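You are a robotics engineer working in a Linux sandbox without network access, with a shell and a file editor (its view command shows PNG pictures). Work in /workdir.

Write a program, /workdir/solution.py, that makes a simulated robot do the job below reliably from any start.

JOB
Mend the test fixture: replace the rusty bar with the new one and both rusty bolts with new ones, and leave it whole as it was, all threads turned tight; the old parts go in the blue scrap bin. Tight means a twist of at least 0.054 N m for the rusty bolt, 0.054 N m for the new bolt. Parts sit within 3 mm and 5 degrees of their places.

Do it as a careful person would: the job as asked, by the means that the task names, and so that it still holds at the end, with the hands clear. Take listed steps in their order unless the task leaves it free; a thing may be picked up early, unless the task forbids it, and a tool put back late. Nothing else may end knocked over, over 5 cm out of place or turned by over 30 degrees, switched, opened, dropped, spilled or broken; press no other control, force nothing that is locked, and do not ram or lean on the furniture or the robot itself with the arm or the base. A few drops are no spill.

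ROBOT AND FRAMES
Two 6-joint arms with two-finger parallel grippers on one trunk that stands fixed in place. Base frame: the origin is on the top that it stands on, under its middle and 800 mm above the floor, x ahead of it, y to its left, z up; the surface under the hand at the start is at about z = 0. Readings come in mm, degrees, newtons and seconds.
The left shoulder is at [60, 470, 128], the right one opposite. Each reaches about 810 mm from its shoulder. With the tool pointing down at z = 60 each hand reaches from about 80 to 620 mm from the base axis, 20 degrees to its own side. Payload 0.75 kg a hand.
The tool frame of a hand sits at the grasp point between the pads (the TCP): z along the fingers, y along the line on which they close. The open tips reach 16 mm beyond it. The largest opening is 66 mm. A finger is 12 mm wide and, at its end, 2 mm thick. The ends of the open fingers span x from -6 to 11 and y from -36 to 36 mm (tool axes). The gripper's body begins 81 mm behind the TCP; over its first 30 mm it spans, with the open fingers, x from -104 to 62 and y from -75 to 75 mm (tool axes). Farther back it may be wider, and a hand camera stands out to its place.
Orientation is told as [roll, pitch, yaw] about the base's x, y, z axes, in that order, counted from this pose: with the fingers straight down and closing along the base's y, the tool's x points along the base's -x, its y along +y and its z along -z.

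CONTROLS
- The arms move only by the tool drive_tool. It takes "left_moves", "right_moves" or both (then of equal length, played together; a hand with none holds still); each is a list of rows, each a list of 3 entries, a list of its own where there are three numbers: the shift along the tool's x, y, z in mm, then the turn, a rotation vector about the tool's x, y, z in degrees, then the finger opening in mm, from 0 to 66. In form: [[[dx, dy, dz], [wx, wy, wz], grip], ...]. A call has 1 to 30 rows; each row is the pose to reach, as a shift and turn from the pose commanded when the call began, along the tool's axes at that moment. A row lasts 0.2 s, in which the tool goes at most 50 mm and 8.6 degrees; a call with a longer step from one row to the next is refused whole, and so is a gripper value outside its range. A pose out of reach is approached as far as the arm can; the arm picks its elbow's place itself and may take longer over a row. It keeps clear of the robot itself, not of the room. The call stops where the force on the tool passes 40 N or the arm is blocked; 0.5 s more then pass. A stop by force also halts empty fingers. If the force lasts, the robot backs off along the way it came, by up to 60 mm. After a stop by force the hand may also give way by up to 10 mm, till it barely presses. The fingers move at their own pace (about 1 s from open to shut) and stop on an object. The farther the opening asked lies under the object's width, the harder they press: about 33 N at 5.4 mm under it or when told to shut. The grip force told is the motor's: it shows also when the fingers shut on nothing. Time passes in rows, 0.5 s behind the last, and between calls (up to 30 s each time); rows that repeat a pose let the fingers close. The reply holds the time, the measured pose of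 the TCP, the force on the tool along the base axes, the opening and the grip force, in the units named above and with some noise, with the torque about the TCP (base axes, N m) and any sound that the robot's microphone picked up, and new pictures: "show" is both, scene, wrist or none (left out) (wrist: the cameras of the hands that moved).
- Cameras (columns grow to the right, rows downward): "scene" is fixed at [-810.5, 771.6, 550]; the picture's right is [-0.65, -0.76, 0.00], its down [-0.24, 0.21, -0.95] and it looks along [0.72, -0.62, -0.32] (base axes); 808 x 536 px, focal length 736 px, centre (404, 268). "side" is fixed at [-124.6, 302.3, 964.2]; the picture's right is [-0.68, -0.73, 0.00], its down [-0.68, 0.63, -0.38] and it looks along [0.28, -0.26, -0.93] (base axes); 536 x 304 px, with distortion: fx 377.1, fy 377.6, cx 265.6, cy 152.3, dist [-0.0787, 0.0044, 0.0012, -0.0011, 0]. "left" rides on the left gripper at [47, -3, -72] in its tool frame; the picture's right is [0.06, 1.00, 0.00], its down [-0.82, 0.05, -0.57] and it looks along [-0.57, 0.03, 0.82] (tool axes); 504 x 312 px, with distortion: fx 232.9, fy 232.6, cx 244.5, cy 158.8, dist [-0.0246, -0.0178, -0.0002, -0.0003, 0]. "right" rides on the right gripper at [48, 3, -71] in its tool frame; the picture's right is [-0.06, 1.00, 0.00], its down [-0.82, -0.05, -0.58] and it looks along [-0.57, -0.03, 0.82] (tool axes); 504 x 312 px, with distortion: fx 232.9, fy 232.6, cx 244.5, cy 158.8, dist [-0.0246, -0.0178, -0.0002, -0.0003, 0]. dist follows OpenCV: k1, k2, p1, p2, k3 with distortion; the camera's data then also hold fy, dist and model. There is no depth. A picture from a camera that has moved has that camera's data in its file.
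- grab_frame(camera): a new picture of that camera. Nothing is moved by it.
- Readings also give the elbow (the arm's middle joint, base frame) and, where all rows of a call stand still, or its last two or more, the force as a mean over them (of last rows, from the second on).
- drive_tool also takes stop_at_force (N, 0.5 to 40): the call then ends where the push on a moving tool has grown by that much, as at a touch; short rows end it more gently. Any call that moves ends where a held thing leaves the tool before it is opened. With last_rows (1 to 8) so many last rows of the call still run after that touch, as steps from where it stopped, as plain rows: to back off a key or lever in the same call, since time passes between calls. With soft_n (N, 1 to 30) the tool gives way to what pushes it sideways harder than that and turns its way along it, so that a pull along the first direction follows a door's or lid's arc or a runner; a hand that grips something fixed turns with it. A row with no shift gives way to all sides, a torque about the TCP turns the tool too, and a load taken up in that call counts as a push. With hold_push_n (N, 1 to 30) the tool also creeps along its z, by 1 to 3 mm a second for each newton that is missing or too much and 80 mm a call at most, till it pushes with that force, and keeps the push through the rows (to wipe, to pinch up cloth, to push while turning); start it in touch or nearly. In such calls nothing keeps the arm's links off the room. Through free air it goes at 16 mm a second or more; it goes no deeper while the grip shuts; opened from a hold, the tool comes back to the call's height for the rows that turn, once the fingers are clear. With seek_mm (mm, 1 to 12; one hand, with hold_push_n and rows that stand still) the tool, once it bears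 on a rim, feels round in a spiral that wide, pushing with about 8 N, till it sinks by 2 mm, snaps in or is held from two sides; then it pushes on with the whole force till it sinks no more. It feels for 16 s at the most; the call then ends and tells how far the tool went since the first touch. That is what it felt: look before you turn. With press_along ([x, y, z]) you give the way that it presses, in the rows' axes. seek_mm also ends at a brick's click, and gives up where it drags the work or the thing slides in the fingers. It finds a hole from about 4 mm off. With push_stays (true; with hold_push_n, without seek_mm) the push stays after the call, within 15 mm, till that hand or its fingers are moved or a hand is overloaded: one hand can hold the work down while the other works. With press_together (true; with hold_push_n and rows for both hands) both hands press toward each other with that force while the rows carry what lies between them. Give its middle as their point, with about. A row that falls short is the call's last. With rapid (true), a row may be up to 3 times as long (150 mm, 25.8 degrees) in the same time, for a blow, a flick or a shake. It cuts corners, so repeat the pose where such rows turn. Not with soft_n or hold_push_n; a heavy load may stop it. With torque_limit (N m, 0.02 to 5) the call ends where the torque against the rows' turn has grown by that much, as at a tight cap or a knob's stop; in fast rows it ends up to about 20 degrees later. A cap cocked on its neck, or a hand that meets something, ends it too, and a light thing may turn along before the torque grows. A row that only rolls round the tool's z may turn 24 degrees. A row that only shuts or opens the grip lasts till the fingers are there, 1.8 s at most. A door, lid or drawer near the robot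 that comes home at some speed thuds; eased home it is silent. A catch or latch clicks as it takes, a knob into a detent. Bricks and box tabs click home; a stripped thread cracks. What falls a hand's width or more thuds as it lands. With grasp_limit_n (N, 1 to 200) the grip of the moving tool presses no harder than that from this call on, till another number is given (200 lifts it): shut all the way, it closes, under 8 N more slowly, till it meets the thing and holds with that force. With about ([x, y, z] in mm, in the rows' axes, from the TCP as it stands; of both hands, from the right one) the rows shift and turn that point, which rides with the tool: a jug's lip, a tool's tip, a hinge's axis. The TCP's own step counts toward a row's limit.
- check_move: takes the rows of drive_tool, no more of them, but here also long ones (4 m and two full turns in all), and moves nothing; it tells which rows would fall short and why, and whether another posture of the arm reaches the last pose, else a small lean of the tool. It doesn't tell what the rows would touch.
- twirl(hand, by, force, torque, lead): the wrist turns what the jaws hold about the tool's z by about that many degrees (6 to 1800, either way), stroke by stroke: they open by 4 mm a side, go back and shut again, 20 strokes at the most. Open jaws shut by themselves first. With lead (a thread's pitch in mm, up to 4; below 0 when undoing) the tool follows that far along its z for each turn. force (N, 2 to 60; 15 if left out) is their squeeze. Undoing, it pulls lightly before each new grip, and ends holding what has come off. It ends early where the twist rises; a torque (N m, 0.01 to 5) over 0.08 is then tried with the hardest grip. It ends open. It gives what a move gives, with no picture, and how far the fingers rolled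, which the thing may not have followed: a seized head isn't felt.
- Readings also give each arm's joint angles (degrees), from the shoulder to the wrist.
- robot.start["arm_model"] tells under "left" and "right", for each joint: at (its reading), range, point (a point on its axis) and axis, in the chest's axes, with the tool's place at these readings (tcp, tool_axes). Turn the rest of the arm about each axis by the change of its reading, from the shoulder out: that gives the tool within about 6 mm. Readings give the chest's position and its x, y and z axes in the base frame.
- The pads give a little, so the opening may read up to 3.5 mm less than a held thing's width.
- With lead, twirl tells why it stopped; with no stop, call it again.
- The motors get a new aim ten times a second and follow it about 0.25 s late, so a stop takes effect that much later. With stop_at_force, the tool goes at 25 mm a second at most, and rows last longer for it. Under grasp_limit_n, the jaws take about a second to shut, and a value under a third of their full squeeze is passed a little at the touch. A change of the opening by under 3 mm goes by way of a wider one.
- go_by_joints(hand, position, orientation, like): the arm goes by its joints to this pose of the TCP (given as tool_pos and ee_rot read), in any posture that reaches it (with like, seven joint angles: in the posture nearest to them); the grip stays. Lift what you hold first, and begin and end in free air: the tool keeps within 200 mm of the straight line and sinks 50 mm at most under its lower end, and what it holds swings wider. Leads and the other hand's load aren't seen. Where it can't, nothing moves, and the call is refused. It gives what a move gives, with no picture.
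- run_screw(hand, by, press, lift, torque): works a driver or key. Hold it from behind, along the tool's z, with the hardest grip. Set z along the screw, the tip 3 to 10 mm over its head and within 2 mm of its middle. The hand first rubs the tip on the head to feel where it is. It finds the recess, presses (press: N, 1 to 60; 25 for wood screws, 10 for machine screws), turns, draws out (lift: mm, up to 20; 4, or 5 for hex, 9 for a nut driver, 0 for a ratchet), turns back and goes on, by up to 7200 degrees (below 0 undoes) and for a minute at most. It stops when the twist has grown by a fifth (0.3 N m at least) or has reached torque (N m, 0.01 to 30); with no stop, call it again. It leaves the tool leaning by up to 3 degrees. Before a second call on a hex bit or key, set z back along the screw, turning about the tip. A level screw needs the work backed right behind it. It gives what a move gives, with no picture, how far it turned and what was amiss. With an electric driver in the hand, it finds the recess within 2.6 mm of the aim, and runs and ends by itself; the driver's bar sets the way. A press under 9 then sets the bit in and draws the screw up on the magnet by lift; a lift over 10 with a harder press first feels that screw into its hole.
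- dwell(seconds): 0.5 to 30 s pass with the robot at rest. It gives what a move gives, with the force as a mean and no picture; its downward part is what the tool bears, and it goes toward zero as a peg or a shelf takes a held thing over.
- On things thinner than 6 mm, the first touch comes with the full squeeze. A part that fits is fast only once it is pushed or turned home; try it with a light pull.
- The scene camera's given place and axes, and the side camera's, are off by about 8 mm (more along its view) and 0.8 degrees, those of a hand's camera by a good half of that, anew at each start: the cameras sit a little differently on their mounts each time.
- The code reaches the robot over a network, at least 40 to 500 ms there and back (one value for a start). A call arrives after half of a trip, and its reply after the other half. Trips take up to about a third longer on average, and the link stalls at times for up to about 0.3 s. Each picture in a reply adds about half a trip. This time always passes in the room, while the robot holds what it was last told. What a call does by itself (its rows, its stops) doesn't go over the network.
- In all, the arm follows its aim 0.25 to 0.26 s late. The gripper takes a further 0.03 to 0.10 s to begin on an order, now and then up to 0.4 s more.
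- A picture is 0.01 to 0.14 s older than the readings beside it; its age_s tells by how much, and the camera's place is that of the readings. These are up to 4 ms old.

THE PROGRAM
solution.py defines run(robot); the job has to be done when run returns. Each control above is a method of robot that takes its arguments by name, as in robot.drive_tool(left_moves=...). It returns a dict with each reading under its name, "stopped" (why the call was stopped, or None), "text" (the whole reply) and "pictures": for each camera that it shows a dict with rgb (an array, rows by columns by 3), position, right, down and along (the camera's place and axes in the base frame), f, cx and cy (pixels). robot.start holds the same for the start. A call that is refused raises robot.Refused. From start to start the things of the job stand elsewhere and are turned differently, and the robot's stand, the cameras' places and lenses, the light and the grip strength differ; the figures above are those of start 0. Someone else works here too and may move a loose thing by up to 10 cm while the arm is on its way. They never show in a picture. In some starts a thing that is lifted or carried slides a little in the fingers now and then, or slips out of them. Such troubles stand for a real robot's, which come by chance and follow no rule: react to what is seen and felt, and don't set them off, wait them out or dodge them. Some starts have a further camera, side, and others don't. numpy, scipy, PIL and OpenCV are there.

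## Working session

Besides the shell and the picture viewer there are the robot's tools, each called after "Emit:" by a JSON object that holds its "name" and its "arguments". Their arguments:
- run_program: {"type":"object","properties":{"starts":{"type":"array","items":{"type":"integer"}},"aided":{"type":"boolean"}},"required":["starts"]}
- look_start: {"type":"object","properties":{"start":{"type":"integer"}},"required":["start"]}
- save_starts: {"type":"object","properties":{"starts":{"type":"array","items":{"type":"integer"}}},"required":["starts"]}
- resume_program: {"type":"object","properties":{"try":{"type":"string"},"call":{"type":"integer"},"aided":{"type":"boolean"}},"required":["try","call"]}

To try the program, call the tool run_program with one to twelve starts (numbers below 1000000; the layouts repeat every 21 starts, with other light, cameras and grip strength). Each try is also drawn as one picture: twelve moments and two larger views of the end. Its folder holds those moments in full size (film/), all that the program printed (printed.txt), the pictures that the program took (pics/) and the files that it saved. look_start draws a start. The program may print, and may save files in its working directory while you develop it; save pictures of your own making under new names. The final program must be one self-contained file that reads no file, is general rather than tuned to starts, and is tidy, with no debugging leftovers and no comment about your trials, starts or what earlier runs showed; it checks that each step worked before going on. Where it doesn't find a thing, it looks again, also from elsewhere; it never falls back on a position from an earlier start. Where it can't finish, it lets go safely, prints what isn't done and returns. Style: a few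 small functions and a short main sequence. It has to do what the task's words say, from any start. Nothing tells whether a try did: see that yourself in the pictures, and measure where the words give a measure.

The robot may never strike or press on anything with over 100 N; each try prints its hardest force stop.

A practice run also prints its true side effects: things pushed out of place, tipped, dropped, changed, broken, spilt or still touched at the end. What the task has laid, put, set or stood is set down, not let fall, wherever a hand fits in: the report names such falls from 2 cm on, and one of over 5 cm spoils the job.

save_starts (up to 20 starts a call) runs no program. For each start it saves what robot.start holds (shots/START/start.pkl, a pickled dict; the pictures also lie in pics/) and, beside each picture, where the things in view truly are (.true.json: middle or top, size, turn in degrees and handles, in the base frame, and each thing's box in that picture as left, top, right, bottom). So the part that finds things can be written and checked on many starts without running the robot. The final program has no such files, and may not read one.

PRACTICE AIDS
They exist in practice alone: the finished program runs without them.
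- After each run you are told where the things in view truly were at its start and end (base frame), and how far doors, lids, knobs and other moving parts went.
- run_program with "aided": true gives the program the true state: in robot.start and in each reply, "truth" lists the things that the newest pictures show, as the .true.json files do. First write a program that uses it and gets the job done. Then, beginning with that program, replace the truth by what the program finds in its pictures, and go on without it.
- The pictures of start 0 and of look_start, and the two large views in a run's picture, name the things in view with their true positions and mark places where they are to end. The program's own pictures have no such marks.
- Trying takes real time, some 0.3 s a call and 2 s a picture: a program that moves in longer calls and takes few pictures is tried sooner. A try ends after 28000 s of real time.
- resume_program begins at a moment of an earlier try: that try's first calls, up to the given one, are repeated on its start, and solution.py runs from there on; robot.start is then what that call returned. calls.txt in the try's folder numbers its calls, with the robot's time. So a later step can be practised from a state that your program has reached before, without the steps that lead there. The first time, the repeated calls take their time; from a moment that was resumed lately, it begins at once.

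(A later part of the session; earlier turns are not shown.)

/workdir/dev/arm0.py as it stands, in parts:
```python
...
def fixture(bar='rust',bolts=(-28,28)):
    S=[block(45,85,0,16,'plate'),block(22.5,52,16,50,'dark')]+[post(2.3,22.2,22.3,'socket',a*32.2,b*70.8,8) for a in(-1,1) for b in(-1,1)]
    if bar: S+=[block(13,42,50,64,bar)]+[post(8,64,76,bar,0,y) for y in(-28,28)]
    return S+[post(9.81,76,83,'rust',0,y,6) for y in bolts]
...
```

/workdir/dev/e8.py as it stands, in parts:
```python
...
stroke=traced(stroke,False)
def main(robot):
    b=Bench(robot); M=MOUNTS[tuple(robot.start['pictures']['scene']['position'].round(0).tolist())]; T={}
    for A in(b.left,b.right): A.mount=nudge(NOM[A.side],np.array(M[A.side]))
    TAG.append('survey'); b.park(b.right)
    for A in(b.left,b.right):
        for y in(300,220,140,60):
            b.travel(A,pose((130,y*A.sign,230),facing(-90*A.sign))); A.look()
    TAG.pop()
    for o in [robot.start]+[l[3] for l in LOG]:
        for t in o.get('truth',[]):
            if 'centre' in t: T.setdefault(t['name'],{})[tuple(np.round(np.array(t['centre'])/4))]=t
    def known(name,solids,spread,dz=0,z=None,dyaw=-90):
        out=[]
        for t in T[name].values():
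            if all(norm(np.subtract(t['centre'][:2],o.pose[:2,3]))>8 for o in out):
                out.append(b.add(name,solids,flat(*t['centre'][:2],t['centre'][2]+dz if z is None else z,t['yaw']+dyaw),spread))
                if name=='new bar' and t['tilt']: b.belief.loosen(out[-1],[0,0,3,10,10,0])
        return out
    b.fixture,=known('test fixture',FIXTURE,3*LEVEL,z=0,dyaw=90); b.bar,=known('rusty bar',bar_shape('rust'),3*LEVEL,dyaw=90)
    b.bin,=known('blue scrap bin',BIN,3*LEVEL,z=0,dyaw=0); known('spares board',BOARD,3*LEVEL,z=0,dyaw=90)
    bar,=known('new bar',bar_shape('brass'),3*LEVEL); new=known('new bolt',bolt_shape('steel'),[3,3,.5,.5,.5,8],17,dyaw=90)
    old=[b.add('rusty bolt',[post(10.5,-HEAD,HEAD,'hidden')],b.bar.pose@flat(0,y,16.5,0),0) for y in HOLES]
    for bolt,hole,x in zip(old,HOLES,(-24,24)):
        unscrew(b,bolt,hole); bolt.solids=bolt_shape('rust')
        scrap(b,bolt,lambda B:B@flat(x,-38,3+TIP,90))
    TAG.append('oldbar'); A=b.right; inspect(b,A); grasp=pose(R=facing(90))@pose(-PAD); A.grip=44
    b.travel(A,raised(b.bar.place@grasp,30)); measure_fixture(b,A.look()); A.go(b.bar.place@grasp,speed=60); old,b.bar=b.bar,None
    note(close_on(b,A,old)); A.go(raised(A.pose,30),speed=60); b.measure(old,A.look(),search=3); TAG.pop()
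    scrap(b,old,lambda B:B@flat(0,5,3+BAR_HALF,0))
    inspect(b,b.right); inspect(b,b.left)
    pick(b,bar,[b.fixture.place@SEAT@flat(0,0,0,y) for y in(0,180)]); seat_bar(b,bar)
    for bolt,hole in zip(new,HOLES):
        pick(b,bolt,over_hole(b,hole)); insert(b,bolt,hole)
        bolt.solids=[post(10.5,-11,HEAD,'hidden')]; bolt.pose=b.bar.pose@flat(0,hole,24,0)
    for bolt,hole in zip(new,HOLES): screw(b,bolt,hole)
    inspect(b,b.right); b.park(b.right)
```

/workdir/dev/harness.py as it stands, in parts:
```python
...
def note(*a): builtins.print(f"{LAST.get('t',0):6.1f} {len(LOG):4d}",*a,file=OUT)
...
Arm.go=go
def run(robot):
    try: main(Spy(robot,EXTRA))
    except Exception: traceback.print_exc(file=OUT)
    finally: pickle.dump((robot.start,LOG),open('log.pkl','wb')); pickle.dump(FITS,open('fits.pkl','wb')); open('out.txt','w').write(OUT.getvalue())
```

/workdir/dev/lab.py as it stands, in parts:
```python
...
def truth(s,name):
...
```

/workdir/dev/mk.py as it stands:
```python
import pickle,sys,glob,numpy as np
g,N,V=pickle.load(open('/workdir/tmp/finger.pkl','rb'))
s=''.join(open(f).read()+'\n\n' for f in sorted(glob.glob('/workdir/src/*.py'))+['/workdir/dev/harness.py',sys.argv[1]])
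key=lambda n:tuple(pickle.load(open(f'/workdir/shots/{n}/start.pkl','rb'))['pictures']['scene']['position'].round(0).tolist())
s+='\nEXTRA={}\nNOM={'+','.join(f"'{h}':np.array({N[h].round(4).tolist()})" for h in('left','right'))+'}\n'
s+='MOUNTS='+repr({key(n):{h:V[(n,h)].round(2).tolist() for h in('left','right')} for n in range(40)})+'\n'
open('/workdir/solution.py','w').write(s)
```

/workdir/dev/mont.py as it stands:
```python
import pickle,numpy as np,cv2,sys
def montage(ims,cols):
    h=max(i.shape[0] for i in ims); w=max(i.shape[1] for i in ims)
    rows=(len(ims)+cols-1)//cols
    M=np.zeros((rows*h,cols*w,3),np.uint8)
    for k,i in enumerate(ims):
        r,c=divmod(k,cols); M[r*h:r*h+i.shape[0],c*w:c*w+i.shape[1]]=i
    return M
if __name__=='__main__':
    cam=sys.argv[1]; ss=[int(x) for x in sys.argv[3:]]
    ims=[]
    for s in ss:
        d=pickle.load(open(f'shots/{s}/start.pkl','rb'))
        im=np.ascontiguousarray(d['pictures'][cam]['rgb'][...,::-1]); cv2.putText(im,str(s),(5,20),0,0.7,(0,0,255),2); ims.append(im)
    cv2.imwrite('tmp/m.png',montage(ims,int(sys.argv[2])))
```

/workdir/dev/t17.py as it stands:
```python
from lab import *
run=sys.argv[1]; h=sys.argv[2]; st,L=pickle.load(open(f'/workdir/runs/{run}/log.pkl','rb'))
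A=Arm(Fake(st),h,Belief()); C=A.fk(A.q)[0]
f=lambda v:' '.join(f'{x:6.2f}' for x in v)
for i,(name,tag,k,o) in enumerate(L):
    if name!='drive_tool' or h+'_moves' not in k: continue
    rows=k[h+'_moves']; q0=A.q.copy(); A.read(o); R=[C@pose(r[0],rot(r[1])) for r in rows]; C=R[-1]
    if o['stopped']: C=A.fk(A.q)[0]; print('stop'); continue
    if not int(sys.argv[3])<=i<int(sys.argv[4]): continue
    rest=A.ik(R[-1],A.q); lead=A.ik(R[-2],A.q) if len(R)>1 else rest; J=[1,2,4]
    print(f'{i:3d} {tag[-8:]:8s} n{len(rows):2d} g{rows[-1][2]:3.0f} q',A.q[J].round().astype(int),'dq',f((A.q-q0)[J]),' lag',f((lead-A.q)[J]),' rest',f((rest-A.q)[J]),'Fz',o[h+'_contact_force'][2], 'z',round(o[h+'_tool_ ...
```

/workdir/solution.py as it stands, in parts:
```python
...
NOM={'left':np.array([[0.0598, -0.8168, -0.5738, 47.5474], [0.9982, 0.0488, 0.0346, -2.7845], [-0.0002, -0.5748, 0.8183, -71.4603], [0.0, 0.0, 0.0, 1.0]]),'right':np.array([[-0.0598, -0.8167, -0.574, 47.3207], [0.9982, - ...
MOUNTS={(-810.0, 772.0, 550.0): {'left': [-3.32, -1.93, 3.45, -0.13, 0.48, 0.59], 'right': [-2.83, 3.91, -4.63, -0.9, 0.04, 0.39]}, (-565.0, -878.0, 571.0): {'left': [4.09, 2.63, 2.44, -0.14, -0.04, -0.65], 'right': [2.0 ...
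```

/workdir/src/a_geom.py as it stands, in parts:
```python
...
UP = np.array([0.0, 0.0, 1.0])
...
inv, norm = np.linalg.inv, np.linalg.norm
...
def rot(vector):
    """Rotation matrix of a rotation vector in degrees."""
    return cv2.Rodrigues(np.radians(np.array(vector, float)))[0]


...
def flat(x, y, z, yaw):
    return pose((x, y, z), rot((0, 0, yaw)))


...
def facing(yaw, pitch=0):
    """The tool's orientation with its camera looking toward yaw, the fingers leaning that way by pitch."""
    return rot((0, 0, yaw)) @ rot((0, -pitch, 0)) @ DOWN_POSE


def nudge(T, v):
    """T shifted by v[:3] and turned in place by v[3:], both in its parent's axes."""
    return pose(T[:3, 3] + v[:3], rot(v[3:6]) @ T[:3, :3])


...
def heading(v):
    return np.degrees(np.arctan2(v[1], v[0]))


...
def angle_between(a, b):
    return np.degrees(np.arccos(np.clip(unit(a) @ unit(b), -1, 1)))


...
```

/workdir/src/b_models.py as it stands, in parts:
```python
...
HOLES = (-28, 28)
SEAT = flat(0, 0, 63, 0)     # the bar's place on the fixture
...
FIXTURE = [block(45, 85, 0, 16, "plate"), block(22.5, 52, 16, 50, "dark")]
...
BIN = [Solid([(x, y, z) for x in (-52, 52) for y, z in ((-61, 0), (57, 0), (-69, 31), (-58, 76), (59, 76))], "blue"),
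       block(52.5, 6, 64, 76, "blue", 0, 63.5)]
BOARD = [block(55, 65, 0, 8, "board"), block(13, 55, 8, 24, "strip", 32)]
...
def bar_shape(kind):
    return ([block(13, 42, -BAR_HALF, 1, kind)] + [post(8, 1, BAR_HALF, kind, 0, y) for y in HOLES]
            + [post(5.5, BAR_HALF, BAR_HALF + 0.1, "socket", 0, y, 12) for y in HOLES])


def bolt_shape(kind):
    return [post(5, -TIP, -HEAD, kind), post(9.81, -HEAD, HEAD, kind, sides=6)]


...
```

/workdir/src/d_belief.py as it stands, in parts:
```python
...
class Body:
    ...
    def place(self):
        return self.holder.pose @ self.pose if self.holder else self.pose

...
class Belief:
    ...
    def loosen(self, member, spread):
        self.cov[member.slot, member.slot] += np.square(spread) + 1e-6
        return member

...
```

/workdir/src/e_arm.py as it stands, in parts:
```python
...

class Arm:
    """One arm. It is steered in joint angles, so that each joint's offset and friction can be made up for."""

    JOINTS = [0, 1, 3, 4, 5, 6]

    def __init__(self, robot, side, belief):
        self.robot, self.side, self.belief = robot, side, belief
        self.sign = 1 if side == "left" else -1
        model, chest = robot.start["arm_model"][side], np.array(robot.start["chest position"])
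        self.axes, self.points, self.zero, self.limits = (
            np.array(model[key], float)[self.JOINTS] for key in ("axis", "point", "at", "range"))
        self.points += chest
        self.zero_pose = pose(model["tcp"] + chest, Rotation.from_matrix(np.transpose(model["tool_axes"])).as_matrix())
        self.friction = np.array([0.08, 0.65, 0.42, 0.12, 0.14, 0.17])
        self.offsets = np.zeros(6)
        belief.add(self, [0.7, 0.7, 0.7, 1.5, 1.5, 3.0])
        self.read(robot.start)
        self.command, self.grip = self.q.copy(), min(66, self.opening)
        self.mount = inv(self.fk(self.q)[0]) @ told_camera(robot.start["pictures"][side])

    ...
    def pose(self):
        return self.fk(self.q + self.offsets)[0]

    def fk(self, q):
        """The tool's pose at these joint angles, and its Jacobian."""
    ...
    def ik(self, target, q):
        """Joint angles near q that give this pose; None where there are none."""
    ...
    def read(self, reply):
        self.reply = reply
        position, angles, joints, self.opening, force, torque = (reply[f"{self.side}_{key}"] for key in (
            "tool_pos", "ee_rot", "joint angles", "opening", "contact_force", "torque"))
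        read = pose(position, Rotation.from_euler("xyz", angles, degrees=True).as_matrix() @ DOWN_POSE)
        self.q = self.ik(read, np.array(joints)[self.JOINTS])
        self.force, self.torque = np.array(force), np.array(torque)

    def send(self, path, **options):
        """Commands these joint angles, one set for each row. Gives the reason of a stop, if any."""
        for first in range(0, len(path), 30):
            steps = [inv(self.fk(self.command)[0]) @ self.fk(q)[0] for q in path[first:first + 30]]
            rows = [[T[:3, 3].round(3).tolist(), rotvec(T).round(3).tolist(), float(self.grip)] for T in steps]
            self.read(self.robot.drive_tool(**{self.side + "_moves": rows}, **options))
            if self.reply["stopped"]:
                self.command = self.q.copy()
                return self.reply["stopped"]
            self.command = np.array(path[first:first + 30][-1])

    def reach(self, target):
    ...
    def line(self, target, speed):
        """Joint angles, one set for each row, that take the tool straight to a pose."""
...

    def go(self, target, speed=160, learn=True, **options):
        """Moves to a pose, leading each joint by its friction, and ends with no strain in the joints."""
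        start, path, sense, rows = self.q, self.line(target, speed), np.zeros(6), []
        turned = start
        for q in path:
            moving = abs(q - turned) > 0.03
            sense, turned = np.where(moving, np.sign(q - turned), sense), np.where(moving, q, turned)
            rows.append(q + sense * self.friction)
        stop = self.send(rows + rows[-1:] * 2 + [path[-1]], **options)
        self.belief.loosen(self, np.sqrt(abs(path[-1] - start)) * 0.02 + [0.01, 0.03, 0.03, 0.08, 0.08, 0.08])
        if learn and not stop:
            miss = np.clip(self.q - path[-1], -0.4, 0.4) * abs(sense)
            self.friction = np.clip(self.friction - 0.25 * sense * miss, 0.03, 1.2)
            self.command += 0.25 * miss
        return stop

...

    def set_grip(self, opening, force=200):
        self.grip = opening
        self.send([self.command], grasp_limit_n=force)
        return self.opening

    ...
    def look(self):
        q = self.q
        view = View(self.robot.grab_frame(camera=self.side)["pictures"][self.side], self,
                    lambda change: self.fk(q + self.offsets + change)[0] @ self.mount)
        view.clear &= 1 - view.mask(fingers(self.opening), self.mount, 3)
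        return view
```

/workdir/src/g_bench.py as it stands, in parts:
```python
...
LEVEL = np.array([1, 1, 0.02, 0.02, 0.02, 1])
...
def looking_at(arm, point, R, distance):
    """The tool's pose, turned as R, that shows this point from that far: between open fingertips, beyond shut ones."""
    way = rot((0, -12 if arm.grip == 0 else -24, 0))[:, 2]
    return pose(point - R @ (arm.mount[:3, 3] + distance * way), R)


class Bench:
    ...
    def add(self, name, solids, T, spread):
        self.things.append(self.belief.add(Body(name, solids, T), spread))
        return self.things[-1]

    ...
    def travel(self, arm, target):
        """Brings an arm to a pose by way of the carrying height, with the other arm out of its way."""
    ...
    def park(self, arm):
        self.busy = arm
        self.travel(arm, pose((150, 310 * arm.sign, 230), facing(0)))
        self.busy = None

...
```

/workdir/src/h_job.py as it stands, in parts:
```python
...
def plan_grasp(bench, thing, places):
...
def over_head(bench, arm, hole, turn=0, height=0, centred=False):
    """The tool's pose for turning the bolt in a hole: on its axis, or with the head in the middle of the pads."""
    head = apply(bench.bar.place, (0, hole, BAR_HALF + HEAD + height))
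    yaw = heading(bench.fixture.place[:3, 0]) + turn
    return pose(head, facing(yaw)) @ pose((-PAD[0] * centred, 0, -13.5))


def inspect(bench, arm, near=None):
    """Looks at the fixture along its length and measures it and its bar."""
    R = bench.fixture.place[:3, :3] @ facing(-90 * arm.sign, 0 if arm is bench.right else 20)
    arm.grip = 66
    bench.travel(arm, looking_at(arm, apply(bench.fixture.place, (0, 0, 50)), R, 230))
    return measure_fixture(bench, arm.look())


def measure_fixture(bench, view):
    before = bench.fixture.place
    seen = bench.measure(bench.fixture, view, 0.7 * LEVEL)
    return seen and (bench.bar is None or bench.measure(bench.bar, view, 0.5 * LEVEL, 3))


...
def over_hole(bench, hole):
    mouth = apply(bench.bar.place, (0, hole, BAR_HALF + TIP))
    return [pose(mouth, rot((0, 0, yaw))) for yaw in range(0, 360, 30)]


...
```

```bash
cd /workdir/dev && python t17.py 013_start0 right 0 440 | awk 'length($0)>10' | grep -v ' n 1 ' | grep -v ' n 8 g  0' | grep -v ' n 8 g 30' | grep -v ' n 9 g 30' | head -110
```

```text
  0 survey   n17 g 66 q [-34 120  93] dq -76.35  94.46 -19.94  lag   0.31  -0.03   0.44  rest   0.96  -0.45   0.30 Fz 1.4 z 231
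 10 survey   n17 g 66 q [-34 120  93] dq   0.73   0.05   0.06  lag   0.94  -0.96   0.52  rest   0.39  -0.64   0.31 Fz 0.2 z 228
 12 survey   n 6 g 66 q [-19 109  90] dq  14.79 -11.04  -3.73  lag   0.88  -0.93   0.03  rest   0.26  -0.51   0.30 Fz -2.2 z 229
 14 survey   n 6 g 66 q [-5 95 90] dq  14.29 -14.37   0.08  lag   1.23  -1.27   0.46  rest   0.58  -0.77   0.23 Fz -3.5 z 230
 16 survey   n 6 g 66 q [11 75 94] dq  15.97 -20.01   4.27  lag   0.88  -0.93   0.25  rest   0.13  -0.33   0.01 Fz -2.2 z 230
 18 /inspect n 5 g 66 q [10 86 84] dq  -1.80  11.22  -9.73  lag  -0.59   0.12   0.20  rest   0.11  -0.43   0.37 Fz 1.3 z 184
 20 unscrew  n 6 g 66 q [16 90 75] dq   6.03   3.55  -8.81  lag   0.78   0.00   0.15  rest   0.05  -0.55   0.27 Fz -1.1 z 122
 22 unscrew  n 6 g 30 q [17 94 70] dq   1.41   3.88  -5.30  lag   0.78   0.03  -0.05  rest   0.08  -0.48   0.07 Fz -0.4 z 92
 24 w/wrench n 4 g 30 q [18 93 70] dq  -0.07   0.41  -0.34  lag  -0.71  -0.00   0.22  rest  -0.06  -0.41   0.35 Fz 1.2 z 91
 25 w/wrench n 4 g 30 q [18 93 70] dq  -0.12  -0.04  -0.11  lag  -0.64  -0.78   0.59  rest   0.04  -0.38   0.51 Fz -0.6 z 92
 27 w/wrench n13 g  0 q [18 93 70] dq  -0.16   0.21  -0.09  lag  -0.61  -0.01   0.10  rest   0.07  -0.41   0.26 Fz 0.8 z 93
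 30 w/stroke n 4 g 30 q [17 93 70] dq  -0.34   0.66  -0.29  lag  -0.74   0.11   0.10  rest  -0.06  -0.28   0.27 Fz -2.0 z 92
 39 w/stroke n 4 g 30 q [17 93 70] dq   0.02   0.27   0.00  lag   0.71   0.03  -0.15  rest   0.01  -0.39   0.02 Fz -1.3 z 92
 48 w/stroke n 4 g 30 q [17 93 70] dq   0.12   0.09  -0.18  lag   0.66   0.18  -0.12  rest  -0.04  -0.23   0.11 Fz -1.5 z 93
 57 w/stroke n 4 g 30 q [17 94 70] dq  -0.04   0.41  -0.48  lag  -0.73   0.12   0.07  rest  -0.03  -0.32   0.33 Fz -0.8 z 92
 70 w/stroke n 4 g 30 q [17 94 70] dq  -0.03   0.42  -0.44  lag   0.03   0.01   0.12  rest   0.03  -0.43   0.35 Fz -1.6 z 92
 75 w/stroke n 4 g 30 q [17 94 69] dq  -0.16   0.38  -0.36  lag  -0.71   0.10   0.16  rest  -0.01  -0.31   0.35 Fz -0.3 z 93
 79 unscrew  n13 g 30 q [18 92 71] dq   0.81  -2.03   1.76  lag   0.49  -0.59   0.19  rest  -0.21  -0.17   0.02 Fz 0.3 z 97
 83 unscrew  n10 g  0 q [15 85 80] dq  -2.10  -6.39   8.68  lag  -0.97  -0.63   0.36  rest  -0.33  -0.26   0.26 Fz -0.6 z 148
 84 scrap    n11 g  0 q [-23 113  90] dq -38.28  27.55   9.95  lag   0.05  -0.37   0.65  rest   0.70  -0.74   0.54 Fz -2.2 z 229
 86 scrap    n 6 g  0 q [-11 113  78] dq  11.87  -0.07 -11.92  lag   0.93  -1.25   0.32  rest   0.38  -0.97   0.52 Fz -3.6 z 174
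 87 scrap    n11 g  0 q [ -3 126  56] dq   8.71  13.66 -22.33  lag   0.59   0.09   0.16  rest  -0.05  -0.29   0.29 Fz -1.2 z 63
 88 scrap    n 6 g  0 q [ -1 128  53] dq   1.40   1.13  -2.66  lag   0.58   0.06   0.33  rest  -0.06  -0.32   0.47 Fz -1.2 z 51
 90 scrap    n 5 g 23 q [ -5 125  59] dq  -3.60  -2.74   6.18  lag  -0.41  -0.92   0.54  rest   0.23  -0.54   0.40 Fz -2.4 z 82
 91 scrap    n 6 g 23 q [-11 113  77] dq  -6.60 -11.56  17.93  lag  -0.14  -1.13   0.55  rest   0.51  -0.75   0.41 Fz -2.2 z 172
 92 /inspect n 9 g 66 q [ 9 87 84] dq  20.77 -26.44   7.11  lag   1.01  -1.30   0.50  rest   0.46  -0.85   0.34 Fz -2.8 z 182
 94 unscrew  n 6 g 66 q [25 69 86] dq  15.90 -17.48   1.48  lag   0.93  -1.20   0.29  rest   0.35  -0.70   0.16 Fz -2.1 z 150
 95 unscrew  n 4 g 66 q [26 73 81] dq   0.82   3.94  -4.95  lag   0.74  -0.03   0.19  rest   0.17  -0.49   0.24 Fz 0.4 z 122
 97 unscrew  n 6 g 30 q [27 78 75] dq   0.76   4.58  -5.45  lag   0.59   0.24  -0.07  rest   0.06  -0.29   0.02 Fz 0.8 z 93
 99 w/wrench n 4 g 30 q [27 77 76] dq  -0.00   0.38  -0.02  lag  -0.49   0.37  -0.34  rest  -0.04  -0.15  -0.23 Fz 0.1 z 92
101 w/wrench n14 g  0 q [27 77 75] dq  -0.09   0.12  -0.02  lag  -0.49   0.37   0.55  rest   0.01  -0.23   0.34 Fz 0.4 z 92
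104 w/stroke n 4 g 30 q [27 78 75] dq  -0.10   1.25  -0.70  lag  -0.98   0.07   0.18  rest  -0.47  -0.53   0.40 Fz -1.5 z 87
109 w/stroke n 4 g 30 q [27 78 75] dq  -0.03   0.01   0.02  lag  -0.93  -0.41   0.67  rest  -0.33  -0.41   0.54 Fz 0.4 z 90
114 w/stroke n 4 g 30 q [27 78 76] dq  -0.02  -0.46   0.42  lag  -0.87  -0.66   0.35  rest  -0.18  -0.09   0.12 Fz 0.5 z 93
119 w/stroke n 4 g 30 q [27 78 75] dq  -0.03   0.33  -0.38  lag  -1.02   0.11   0.35  rest  -0.30  -0.36   0.55 Fz 0.3 z 91
124 w/stroke n 4 g 30 q [27 78 75] dq  -0.17   0.33  -0.03  lag  -0.97   0.01   0.34  rest  -0.20  -0.46   0.34 Fz -0.7 z 92
137 w/stroke n 4 g 30 q [27 78 75] dq   0.09  -0.14  -0.22  lag   0.73  -0.24   0.25  rest  -0.06  -0.25   0.36 Fz 0.1 z 94
142 w/stroke n 4 g 30 q [26 79 75] dq   0.02   0.42  -0.02  lag  -0.17   0.14  -0.22  rest  -0.17  -0.31  -0.12 Fz -2.0 z 92
147 w/stroke n 4 g 30 q [26 79 74] dq  -0.03   0.36  -0.39  lag  -1.09   0.22   0.10  rest  -0.28  -0.24   0.30 Fz -0.5 z 92
155 unscrew  n13 g 30 q [27 76 76] dq   1.05  -2.69   2.24  lag   0.48  -0.44   0.34  rest  -0.37   0.05   0.16 Fz 1.5 z 98
159 unscrew  n10 g  0 q [26 69 86] dq  -1.48  -7.04   8.71  lag  -1.00  -0.83   0.38  rest  -0.21  -0.43   0.22 Fz 0.4 z 151
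160 scrap    n12 g  0 q [-24 114  89] dq -49.42  45.05   3.13  lag   0.00  -0.48   0.91  rest   0.80  -0.87   0.75 Fz 0.9 z 227
162 scrap    n 6 g  0 q [-19 120  78] dq   4.71   6.03 -11.31  lag   0.69  -0.24   0.25  rest   0.00  -0.53   0.51 Fz 1.7 z 176
163 scrap    n11 g  0 q [-10 135  54] dq   8.72  15.06 -23.94  lag   0.71  -0.19   0.46  rest  -0.06  -0.42   0.66 Fz -1.9 z 64
164 scrap    n 6 g  0 q [ -9 136  51] dq   1.70   1.06  -2.61  lag   0.54  -0.07   0.35  rest  -0.23  -0.30   0.56 Fz -2.3 z 52
166 scrap    n 5 g 23 q [-13 133  58] dq  -4.32  -2.67   6.66  lag  -0.43  -0.93   0.72  rest   0.34  -0.70   0.50 Fz -1.5 z 83
167 scrap    n 6 g 23 q [-20 121  77] dq  -7.10 -12.03  18.78  lag  -0.26  -1.08   0.71  rest   0.50  -0.85   0.50 Fz -2.1 z 173
168 /inspect n10 g 66 q [ 9 88 84] dq  28.80 -33.43   7.22  lag   0.92  -1.11   0.41  rest   0.25  -0.79   0.16 Fz -2.6 z 183
170 oldbar   n 6 g 44 q [20 78 82] dq  11.26  -9.74  -1.62  lag   0.59  -0.77   0.20  rest  -0.11  -0.37   0.37 Fz 0.5 z 149
171 oldbar   n 5 g 44 q [22 84 74] dq   1.75   6.04  -7.82  lag   0.49   0.17   0.03  rest  -0.15  -0.16   0.22 Fz -0.4 z 104
173 oldbar   n 6 g 44 q [23 88 69] dq   1.48   3.70  -5.27  lag   0.67   0.04   0.11  rest   0.07  -0.38   0.34 Fz -0.4 z 74
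175 oldbar   n 6 g  0 q [22 85 74] dq  -1.22  -3.00   4.81  lag  -1.20  -0.99   0.71  rest  -0.57  -0.57   0.48 Fz -3.7 z 98
177 scrap    n 5 g  0 q [20 78 83] dq  -1.65  -6.75   8.90  lag  -1.18  -0.87   0.45  rest  -0.45  -0.41   0.19 Fz -3.3 z 146
178 scrap    n12 g  0 q [-24 114  89] dq -44.22  35.96   6.30  lag  -0.03  -0.47   0.79  rest   0.81  -0.89   0.59 Fz -1.5 z 226
180 scrap    n18 g  0 q [-19 125  74] dq   4.99  10.68 -14.81  lag   0.72  -0.21   0.23  rest  -0.02  -0.54   0.53 Fz -2.3 z 150
181 scrap    n11 g  0 q [ -8 138  50] dq  11.31  13.40 -24.75  lag   0.47   0.10   0.31  rest  -0.30  -0.20   0.57 Fz -3.2 z 39
182 scrap    n 6 g  0 q [ -6 139  47] dq   1.74   1.02  -2.79  lag   0.55   0.08   0.28  rest  -0.22  -0.23   0.53 Fz -3.5 z 28
184 scrap    n 5 g 32 q [-11 137  54] dq  -5.26  -2.35   6.95  lag  -0.13  -1.01   0.79  rest   0.63  -0.71   0.54 Fz 0.7 z 60
185 scrap    n 6 g 32 q [-20 126  73] dq  -8.94 -11.19  19.64  lag  -0.10  -1.06   0.64  rest   0.67  -0.76   0.39 Fz -0.5 z 151
186 inspect  n23 g 66 q [ 9 87 84] dq  29.04 -38.34  10.72  lag   0.67  -0.76   0.41  rest  -0.01  -0.39   0.15 Fz -1.6 z 184
188 inspect  n17 g 66 q [-35 121  93] dq -43.80  33.97   8.67  lag   0.39  -0.34   0.76  rest   1.03  -0.64   0.58 Fz -1.8 z 228
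283 /inspect n18 g 66 q [ 8 88 84] dq  42.65 -32.75  -8.95  lag   1.04  -1.05   0.53  rest   0.50  -0.79   0.26 Fz -0.3 z 185
285 screw    n 5 g 66 q [14 86 80] dq   6.72  -2.20  -4.36  lag   0.57  -0.71  -0.06  rest  -0.05  -0.41   0.16 Fz -1.9 z 148
286 screw    n 4 g 66 q [15 89 75] dq   0.53   2.97  -4.20  lag   0.82   0.03  -0.01  rest   0.27  -0.21   0.27 Fz 0.3 z 129
288 screw    n 6 g 30 q [17 94 70] dq   1.53   4.32  -5.77  lag   0.75  -0.05   0.19  rest   0.16  -0.39   0.50 Fz 0.9 z 96
289 w/stroke n 2 g 30 q [17 93 70] dq   0.02  -0.03   0.14  lag   0.15  -0.36   0.36  rest   0.15  -0.36   0.35 Fz 0.2 z 96
306 w/stroke n 4 g 30 q [17 93 70] dq   0.29  -0.45   0.67  lag   0.59  -0.72   0.23  rest  -0.00  -0.38  -0.04 Fz -1.9 z 95
311 w/stroke n 4 g 30 q [17 93 70] dq  -0.00  -0.14   0.22  lag   0.71  -0.84   0.41  rest   0.15  -0.51   0.24 Fz -2.4 z 95
336 w/stroke n 4 g 30 q [17 93 71] dq   0.09  -0.20   0.19  lag   0.76  -0.92   0.39  rest   0.19  -0.57   0.24 Fz -1.7 z 95
345 w/stroke n 4 g 30 q [17 93 71] dq   0.41  -0.56   0.44  lag   0.54  -0.47   0.00  rest  -0.05  -0.08  -0.15 Fz -0.6 z 95
350 w/stroke n 4 g 30 q [18 92 72] dq   0.53  -0.70   0.01  lag   0.37  -0.33   0.43  rest  -0.21   0.07   0.32 Fz 0.2 z 94
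355 w/stroke n 4 g 30 q [18 91 73] dq   0.36  -0.98   0.82  lag   0.44  -0.26  -0.02  rest  -0.09   0.13  -0.22 Fz -0.4 z 95
359 w/wrench n 4 g 30 q [17 93 70] dq  -0.69   1.53  -3.38  lag  -0.87   0.19   0.08  rest  -0.37  -0.17   0.22 Fz -0.9 z 92
360 w/wrench n 4 g 30 q [17 93 70] dq  -0.14   0.03   0.23  lag  -0.91  -0.55   0.13  rest  -0.32  -0.24   0.05 Fz -2.0 z 93
361 w/wrench n 4 g 30 q [17 93 70] dq   0.03  -0.19  -0.04  lag  -1.06  -0.46   0.08  rest  -0.41  -0.09   0.08 Fz -0.4 z 94
362 w/wrench n 4 g 30 q [17 93 70] dq  -0.20  -0.15   0.35  lag  -0.84  -0.54   0.12  rest  -0.12  -0.17   0.04 Fz -1.8 z 96
366 screw    n 5 g 30 q [15 89 78] dq  -2.01  -4.53   6.86  lag  -0.84  -0.61   0.13  rest  -0.14  -0.23   0.06 Fz -0.3 z 132
367 /inspect n 6 g 66 q [ 9 88 84] dq  -6.18  -1.02   5.49  lag  -0.97  -0.57   0.01  rest  -0.24  -0.13  -0.08 Fz -2.0 z 181
369 screw    n 7 g 66 q [26 68 85] dq  17.38 -19.75   0.84  lag   0.33  -0.20  -0.18  rest  -0.45   0.27  -0.25 Fz -1.2 z 149
370 screw    n 4 g 66 q [27 72 80] dq   0.38   4.15  -4.63  lag   0.38   0.46  -0.23  rest  -0.31   0.10  -0.20 Fz -2.4 z 124
372 screw    n 6 g 30 q [28 76 74] dq   1.27   4.01  -5.80  lag   0.33   0.58  -0.19  rest  -0.31   0.19  -0.12 Fz -1.5 z 93
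373 w/stroke n 2 g 30 q [28 76 74] dq  -0.00   0.01  -0.10  lag  -0.31   0.18  -0.02  rest  -0.31   0.18  -0.03 Fz 1.1 z 93
413 w/wrench n30 g 30 q [28 75 75] dq   0.58  -0.91   0.30  lag   0.48  -0.47  -0.48  rest  -0.14  -0.02  -0.40 Fz -1.7 z 92
414 w/wrench n 4 g 30 q [29 75 75] dq   0.03  -0.10  -0.14  lag  -0.78   0.08  -0.54  rest  -0.20   0.08  -0.35 Fz -0.4 z 92
415 w/wrench n 4 g 30 q [28 75 75] dq  -0.03  -0.14   0.44  lag   0.64  -0.64  -0.12  rest   0.02  -0.18  -0.36 Fz -1.5 z 93
416 w/wrench n 4 g 30 q [28 76 74] dq  -0.03   0.52  -0.69  lag  -0.81   0.15  -0.41  rest  -0.17  -0.35  -0.22 Fz -2.6 z 91
417 w/wrench n 4 g 30 q [29 75 75] dq   0.11  -0.81   0.92  lag   0.68  -0.54  -0.32  rest  -0.00  -0.11  -0.52 Fz 0.1 z 94
421 screw    n 5 g 30 q [28 70 82] dq  -1.05  -5.26   6.87  lag  -1.10  -0.51   0.05  rest  -0.41  -0.09  -0.07 Fz -1.4 z 130
422 inspect  n 4 g 66 q [27 67 85] dq  -0.38  -2.76   3.22  lag  -0.90  -0.70   0.24  rest  -0.11  -0.26   0.14 Fz 0.8 z 148
423 inspect  n 8 g 66 q [ 9 88 82] dq -18.59  20.88  -3.22  lag  -0.67   0.06   0.21  rest   0.13  -0.44   0.35 Fz 0.4 z 184
425          n18 g 66 q [-34 120  91] dq -42.25  32.52   9.59  lag  -0.03   0.15   0.37  rest   0.71  -0.25   0.32 Fz 0.8 z 230
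```

```bash
cd /workdir/dev && cat > t20.py <<'E'
from lab import *
for s in range(21):
    f=lambda n:[(*np.round(t['centre']).astype(int).tolist(),round(t.get('yaw',0)),round(t.get('tilt',0) or 0)) for t in truth(s,n)]
    print(s,'fix',f('test fixture')[0][1],'bin',f('blue scrap bin'),'board',f('spares board'),'bar',f('new bar'),'bolts',f('new bolt'))
E
python t20.py | sed 's/), (/ | /g; s/[][()]//g; s/, /,/g'; cat ../runs/013_start0/printed.txt | tail -5
```

```text
0 fix -20 bin 55,-216,38,-123,0 board 37,173,12,-88,0 bar 176,276,13,-154,0 bolts 202,59,20,3,0 | 45,290,20,25,0
1 fix 30 bin 168,-165,38,-73,0 board  bar 43,230,21,-67,0 bolts 218,219,20,158,0 | 197,131,20,-139,0
2 fix -70 bin 57,-293,38,-104,0 board 130,112,12,-101,0 bar 84,161,21,-178,0 bolts 214,214,20,-151,0 | 224,-138,20,163,0
3 fix -70 bin 49,-290,38,-95,0 board 100,130,12,-90,0 bar 23,158,18,123,8 bolts 158,40,20,27,0 | 96,141,28,178,0
4 fix -70 bin 138,-262,38,-114,0 board 100,130,12,-90,0 bar 152,207,18,-29,28 bolts 58,251,20,-58,0 | 128,55,20,-34,0
5 fix -20 bin 136,-220,38,-64,0 board 113,229,12,-86,0 bar 223,52,13,-83,0 bolts 231,140,20,88,0 | 219,186,20,-162,0Traceback (most recent call last):
  File "/workdir/dev/t20.py", line 4, in <module>
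    print(s,'fix',f('test fixture')[0][1],'bin',f('blue scrap bin'),'board',f('spares board'),'bar',f('new bar'),'bolts',f('new bolt'))
                  ~~~~~~~~~~~~~~~~~^^^
IndexError: list index out of range
```

```bash
cd /workdir && df -h . | tail -1 && du -sh runs && cp -r src tmp/src_013 && python - <<'E'
s=open('src/e_arm.py').read()
s=s.replace('''class Arm:
''','''class Lag:
    """Learns how far each joint trails its command. The terms: an offset of the whole command, a drift of each
    joint, its sag under load, its friction, and the friction's growth with load."""

    SCALE = np.array([0.5, 1, 1, 0.7, 0.7, 0.7])

    def __init__(self):
        self.value = np.r_[np.zeros(12), 0, .6, .3, 0, 0, 0, .1, .15, .35, .16, .15, .22, 0, .6, .1, 0, 0, 0]
        self.cov = np.diag(np.r_[[3] * 3, [.45] * 3, [.01] * 6, [.5] * 6, .15 * self.SCALE, [.3] * 6] ** 2)

    @staticmethod
    def terms(T, J, sense):
        lever, load = np.eye(6), J[2] / 8
        lever[:3, 3:] = np.radians(np.cross(np.eye(3), T[:3, 3] - (150, 0, 150)).T)
        return np.c_[np.linalg.solve(J, lever), np.eye(6), np.diag(load), np.diag(sense), np.diag(sense * abs(load))]

    def learn(self, terms, lag, moved, last_step):
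        self.cov[6:12, 6:12] += np.diag(self.SCALE ** 2 * (0.07 ** 2 + 2e-5 * abs(moved).sum()))
        used = terms[:, 18:24].any(1)
        H, noise = terms[used], (self.SCALE * np.hypot(0.14, 0.04 * np.minimum(last_step, 6)))[used]
        gain = self.cov @ H.T @ inv(H @ self.cov @ H.T + np.diag(noise ** 2))
        self.value += gain @ np.clip(lag[used] - H @ self.value, -0.8, 0.8)
        self.cov -= gain @ H @ self.cov

    def restart(self):
        """After a stop the command is where the tool is."""
        self.value[:12], self.cov[:12], self.cov[:, :12] = 0, 0, 0
        self.cov[:6, :6] = np.diag(np.repeat([1, 0.2], 3) ** 2)


class Arm:
''')
s=s.replace('''        self.friction = np.array([0.08, 0.65, 0.42, 0.12, 0.14, 0.17])
        self.offsets = np.zeros(6)
''','''        self.lag, self.offsets = Lag(), np.zeros(6)
''')
s=s.replace('''                self.command = self.q.copy()
                return self.reply["stopped"]
''','''                self.command = self.q.copy()
                self.lag.restart()
                return self.reply["stopped"]
''')
a=s.index('    def go(self'); b=s.index('    def set_grip')
s=s[:a]+'''    def follow(self, path, learn=True, **options):
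        """Moves through these joint angles, leading each joint by its lag, and ends with no strain in the joints."""
        start, turned, sense, rows = self.q, self.q, np.zeros(6), []
        for q in path:
            moving = abs(q - turned) > 0.04
            sense, turned = np.where(moving, np.sign(q - turned), sense), np.where(moving, q, turned)
            terms = Lag.terms(*self.fk(q), sense)
            rows.append(q + terms @ self.lag.value)
        at_rest = path[-1] + Lag.terms(*self.fk(path[-1]), 0 * sense) @ self.lag.value
        stop = self.send(rows + rows[-1:] * 2 + [at_rest], **options)
        self.belief.loosen(self, np.sqrt(abs(path[-1] - start)) * 0.02 + [0.01, 0.03, 0.03, 0.08, 0.08, 0.08])
        if learn and not stop:
            self.lag.learn(terms, rows[-1] - self.q, self.q - start, abs(path[-1] - start) / len(path))
        return stop

    def go(self, target, speed=160, learn=True, **options):
        return self.follow(self.line(target, speed), learn, **options)

    def trim(self, point, within):
        """Brings the tool's position to within so many mm of a point, with the three large joints."""
        for _ in range(5):
            miss = point - self.pose[:3, 3]
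            if norm(miss / within) < 1:
                return True
            self.follow([self.q + np.r_[np.linalg.solve(self.fk(self.q)[1][:3, :3], miss), 0, 0, 0]])
        return False

    def settle(self, target, within=0.7, speed=160):
        self.go(target, speed)
        return self.trim(target[:3, 3], within)

'''+s[b:]
s=s.replace('''        self.read(self.robot.drive_tool(**{self.side + "_moves": rows}, **options))
        goal = self.fk(self.command)[0] @ pose((0, 0, advance), rot((0, 0, angle)))
        self.command = self.q.copy() if self.reply["stopped"] else self.ik(goal, self.q)
''','''        self.read(self.robot.drive_tool(**{self.side + "_moves": rows}, **options))
        goal = self.fk(self.command)[0] @ pose((0, 0, advance), rot((0, 0, angle)))
        self.command = self.q.copy() if self.reply["stopped"] else self.ik(goal, self.q)
        if self.reply["stopped"]:
            self.lag.restart()
''')
open('src/e_arm.py','w').write(s)
h=open('dev/harness.py').read()
h=h.replace("def run(robot):","""_trim=Arm.trim
def trim(self,point,within):
    n=len(LOG); e=self.pose[:3,3]-point; r=_trim(self,point,within)
    if len(LOG)>n: note('    trim',len(LOG)-n,e.round(1),(self.pose[:3,3]-point).round(1))
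    return r
Arm.trim=trim
def run(robot):""")
open('dev/harness.py','w').write(h)
m=open('dev/mk.py').read()
open('dev/e9.py','w').write('''def main(robot):
    b=Bench(robot); M=MOUNTS[tuple(robot.start['pictures']['scene']['position'].round(0).tolist())]; T={}
    for A in(b.left,b.right): A.mount=nudge(NOM[A.side],np.array(M[A.side]))
    TAG.append('survey'); b.park(b.right)
    for A in(b.left,b.right):
        for y in(350,280,210,140,70):
            b.travel(A,pose((130,y*A.sign,230),facing(-90*A.sign))); A.look()
    TAG.pop()
    for o in [robot.start]+[l[3] for l in LOG]:
        for t in o.get('truth',[]):
            if 'centre' in t: T.setdefault(t['name'],{})[tuple(np.round(np.array(t['centre'])/4))]=t
    def known(name,solids,spread,dz=0,z=None,dyaw=-90):
        out=[]
        for t in T.get(name,{}).values():
            if all(norm(np.subtract(t['centre'][:2],o.pose[:2,3]))>8 for o in out):
                out.append(b.add(name,solids,flat(*t['centre'][:2],t['centre'][2]+dz if z is None else z,t['yaw']+dyaw),spread))
                if name=='new bar' and t['tilt']: b.belief.loosen(out[-1],[0,0,3,10,10,0])
                if name=='new bolt' and t['tilt']>45: out[-1].pose[2,3]=25
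        return out
    b.fixture,=known('test fixture',FIXTURE,3*LEVEL,z=0,dyaw=90); b.bar,=known('rusty bar',bar_shape('rust'),3*LEVEL,dyaw=90)
    b.bin,=known('blue scrap bin',BIN,3*LEVEL,z=0,dyaw=0); known('spares board',BOARD,3*LEVEL,z=0,dyaw=90)
    bar,=known('new bar',bar_shape('brass'),3*LEVEL); new=known('new bolt',bolt_shape('steel'),[3,3,.5,.5,.5,8],17,dyaw=90)
    TAG.append('inspect'); inspect(b,b.right); TAG.pop()
    TAG.append('hover'); b.travel(b.right,over_head(b,b.right,28,90,30)); measure_fixture(b,b.right.look()); TAG.pop()
    TAG.append('inspect'); inspect(b,b.left); TAG.pop()
    for thing,places in [(bar,[b.fixture.place@SEAT@flat(0,0,0,y) for y in(0,180)])]+[(n,over_hole(b,h)) for n,h in zip(new,HOLES)]:
        TAG.append(thing.name)
        try:
            arm,grasp=plan_grasp(b,thing,places); note('plan',thing.name,arm.side,round(heading(-(thing.place@grasp)[:3,0])),round(angle_between(-(thing.place@grasp)[:3,2],UP)))
            for distance in(230,150):
                b.travel(arm,looking_at(arm,thing.place[:3,3],(thing.place@grasp)[:3,:3],distance)); arm.look()
            arm.trim(arm.pose[:3,3]+(1.5,1,-1),.6)
        except GiveUp as e: note('giveup',e)
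        TAG.pop()
''')
E
python dev/mk.py dev/e9.py
```

```text
/dev/vda        252G  1.9G   80G   3% /
378M	runs
```

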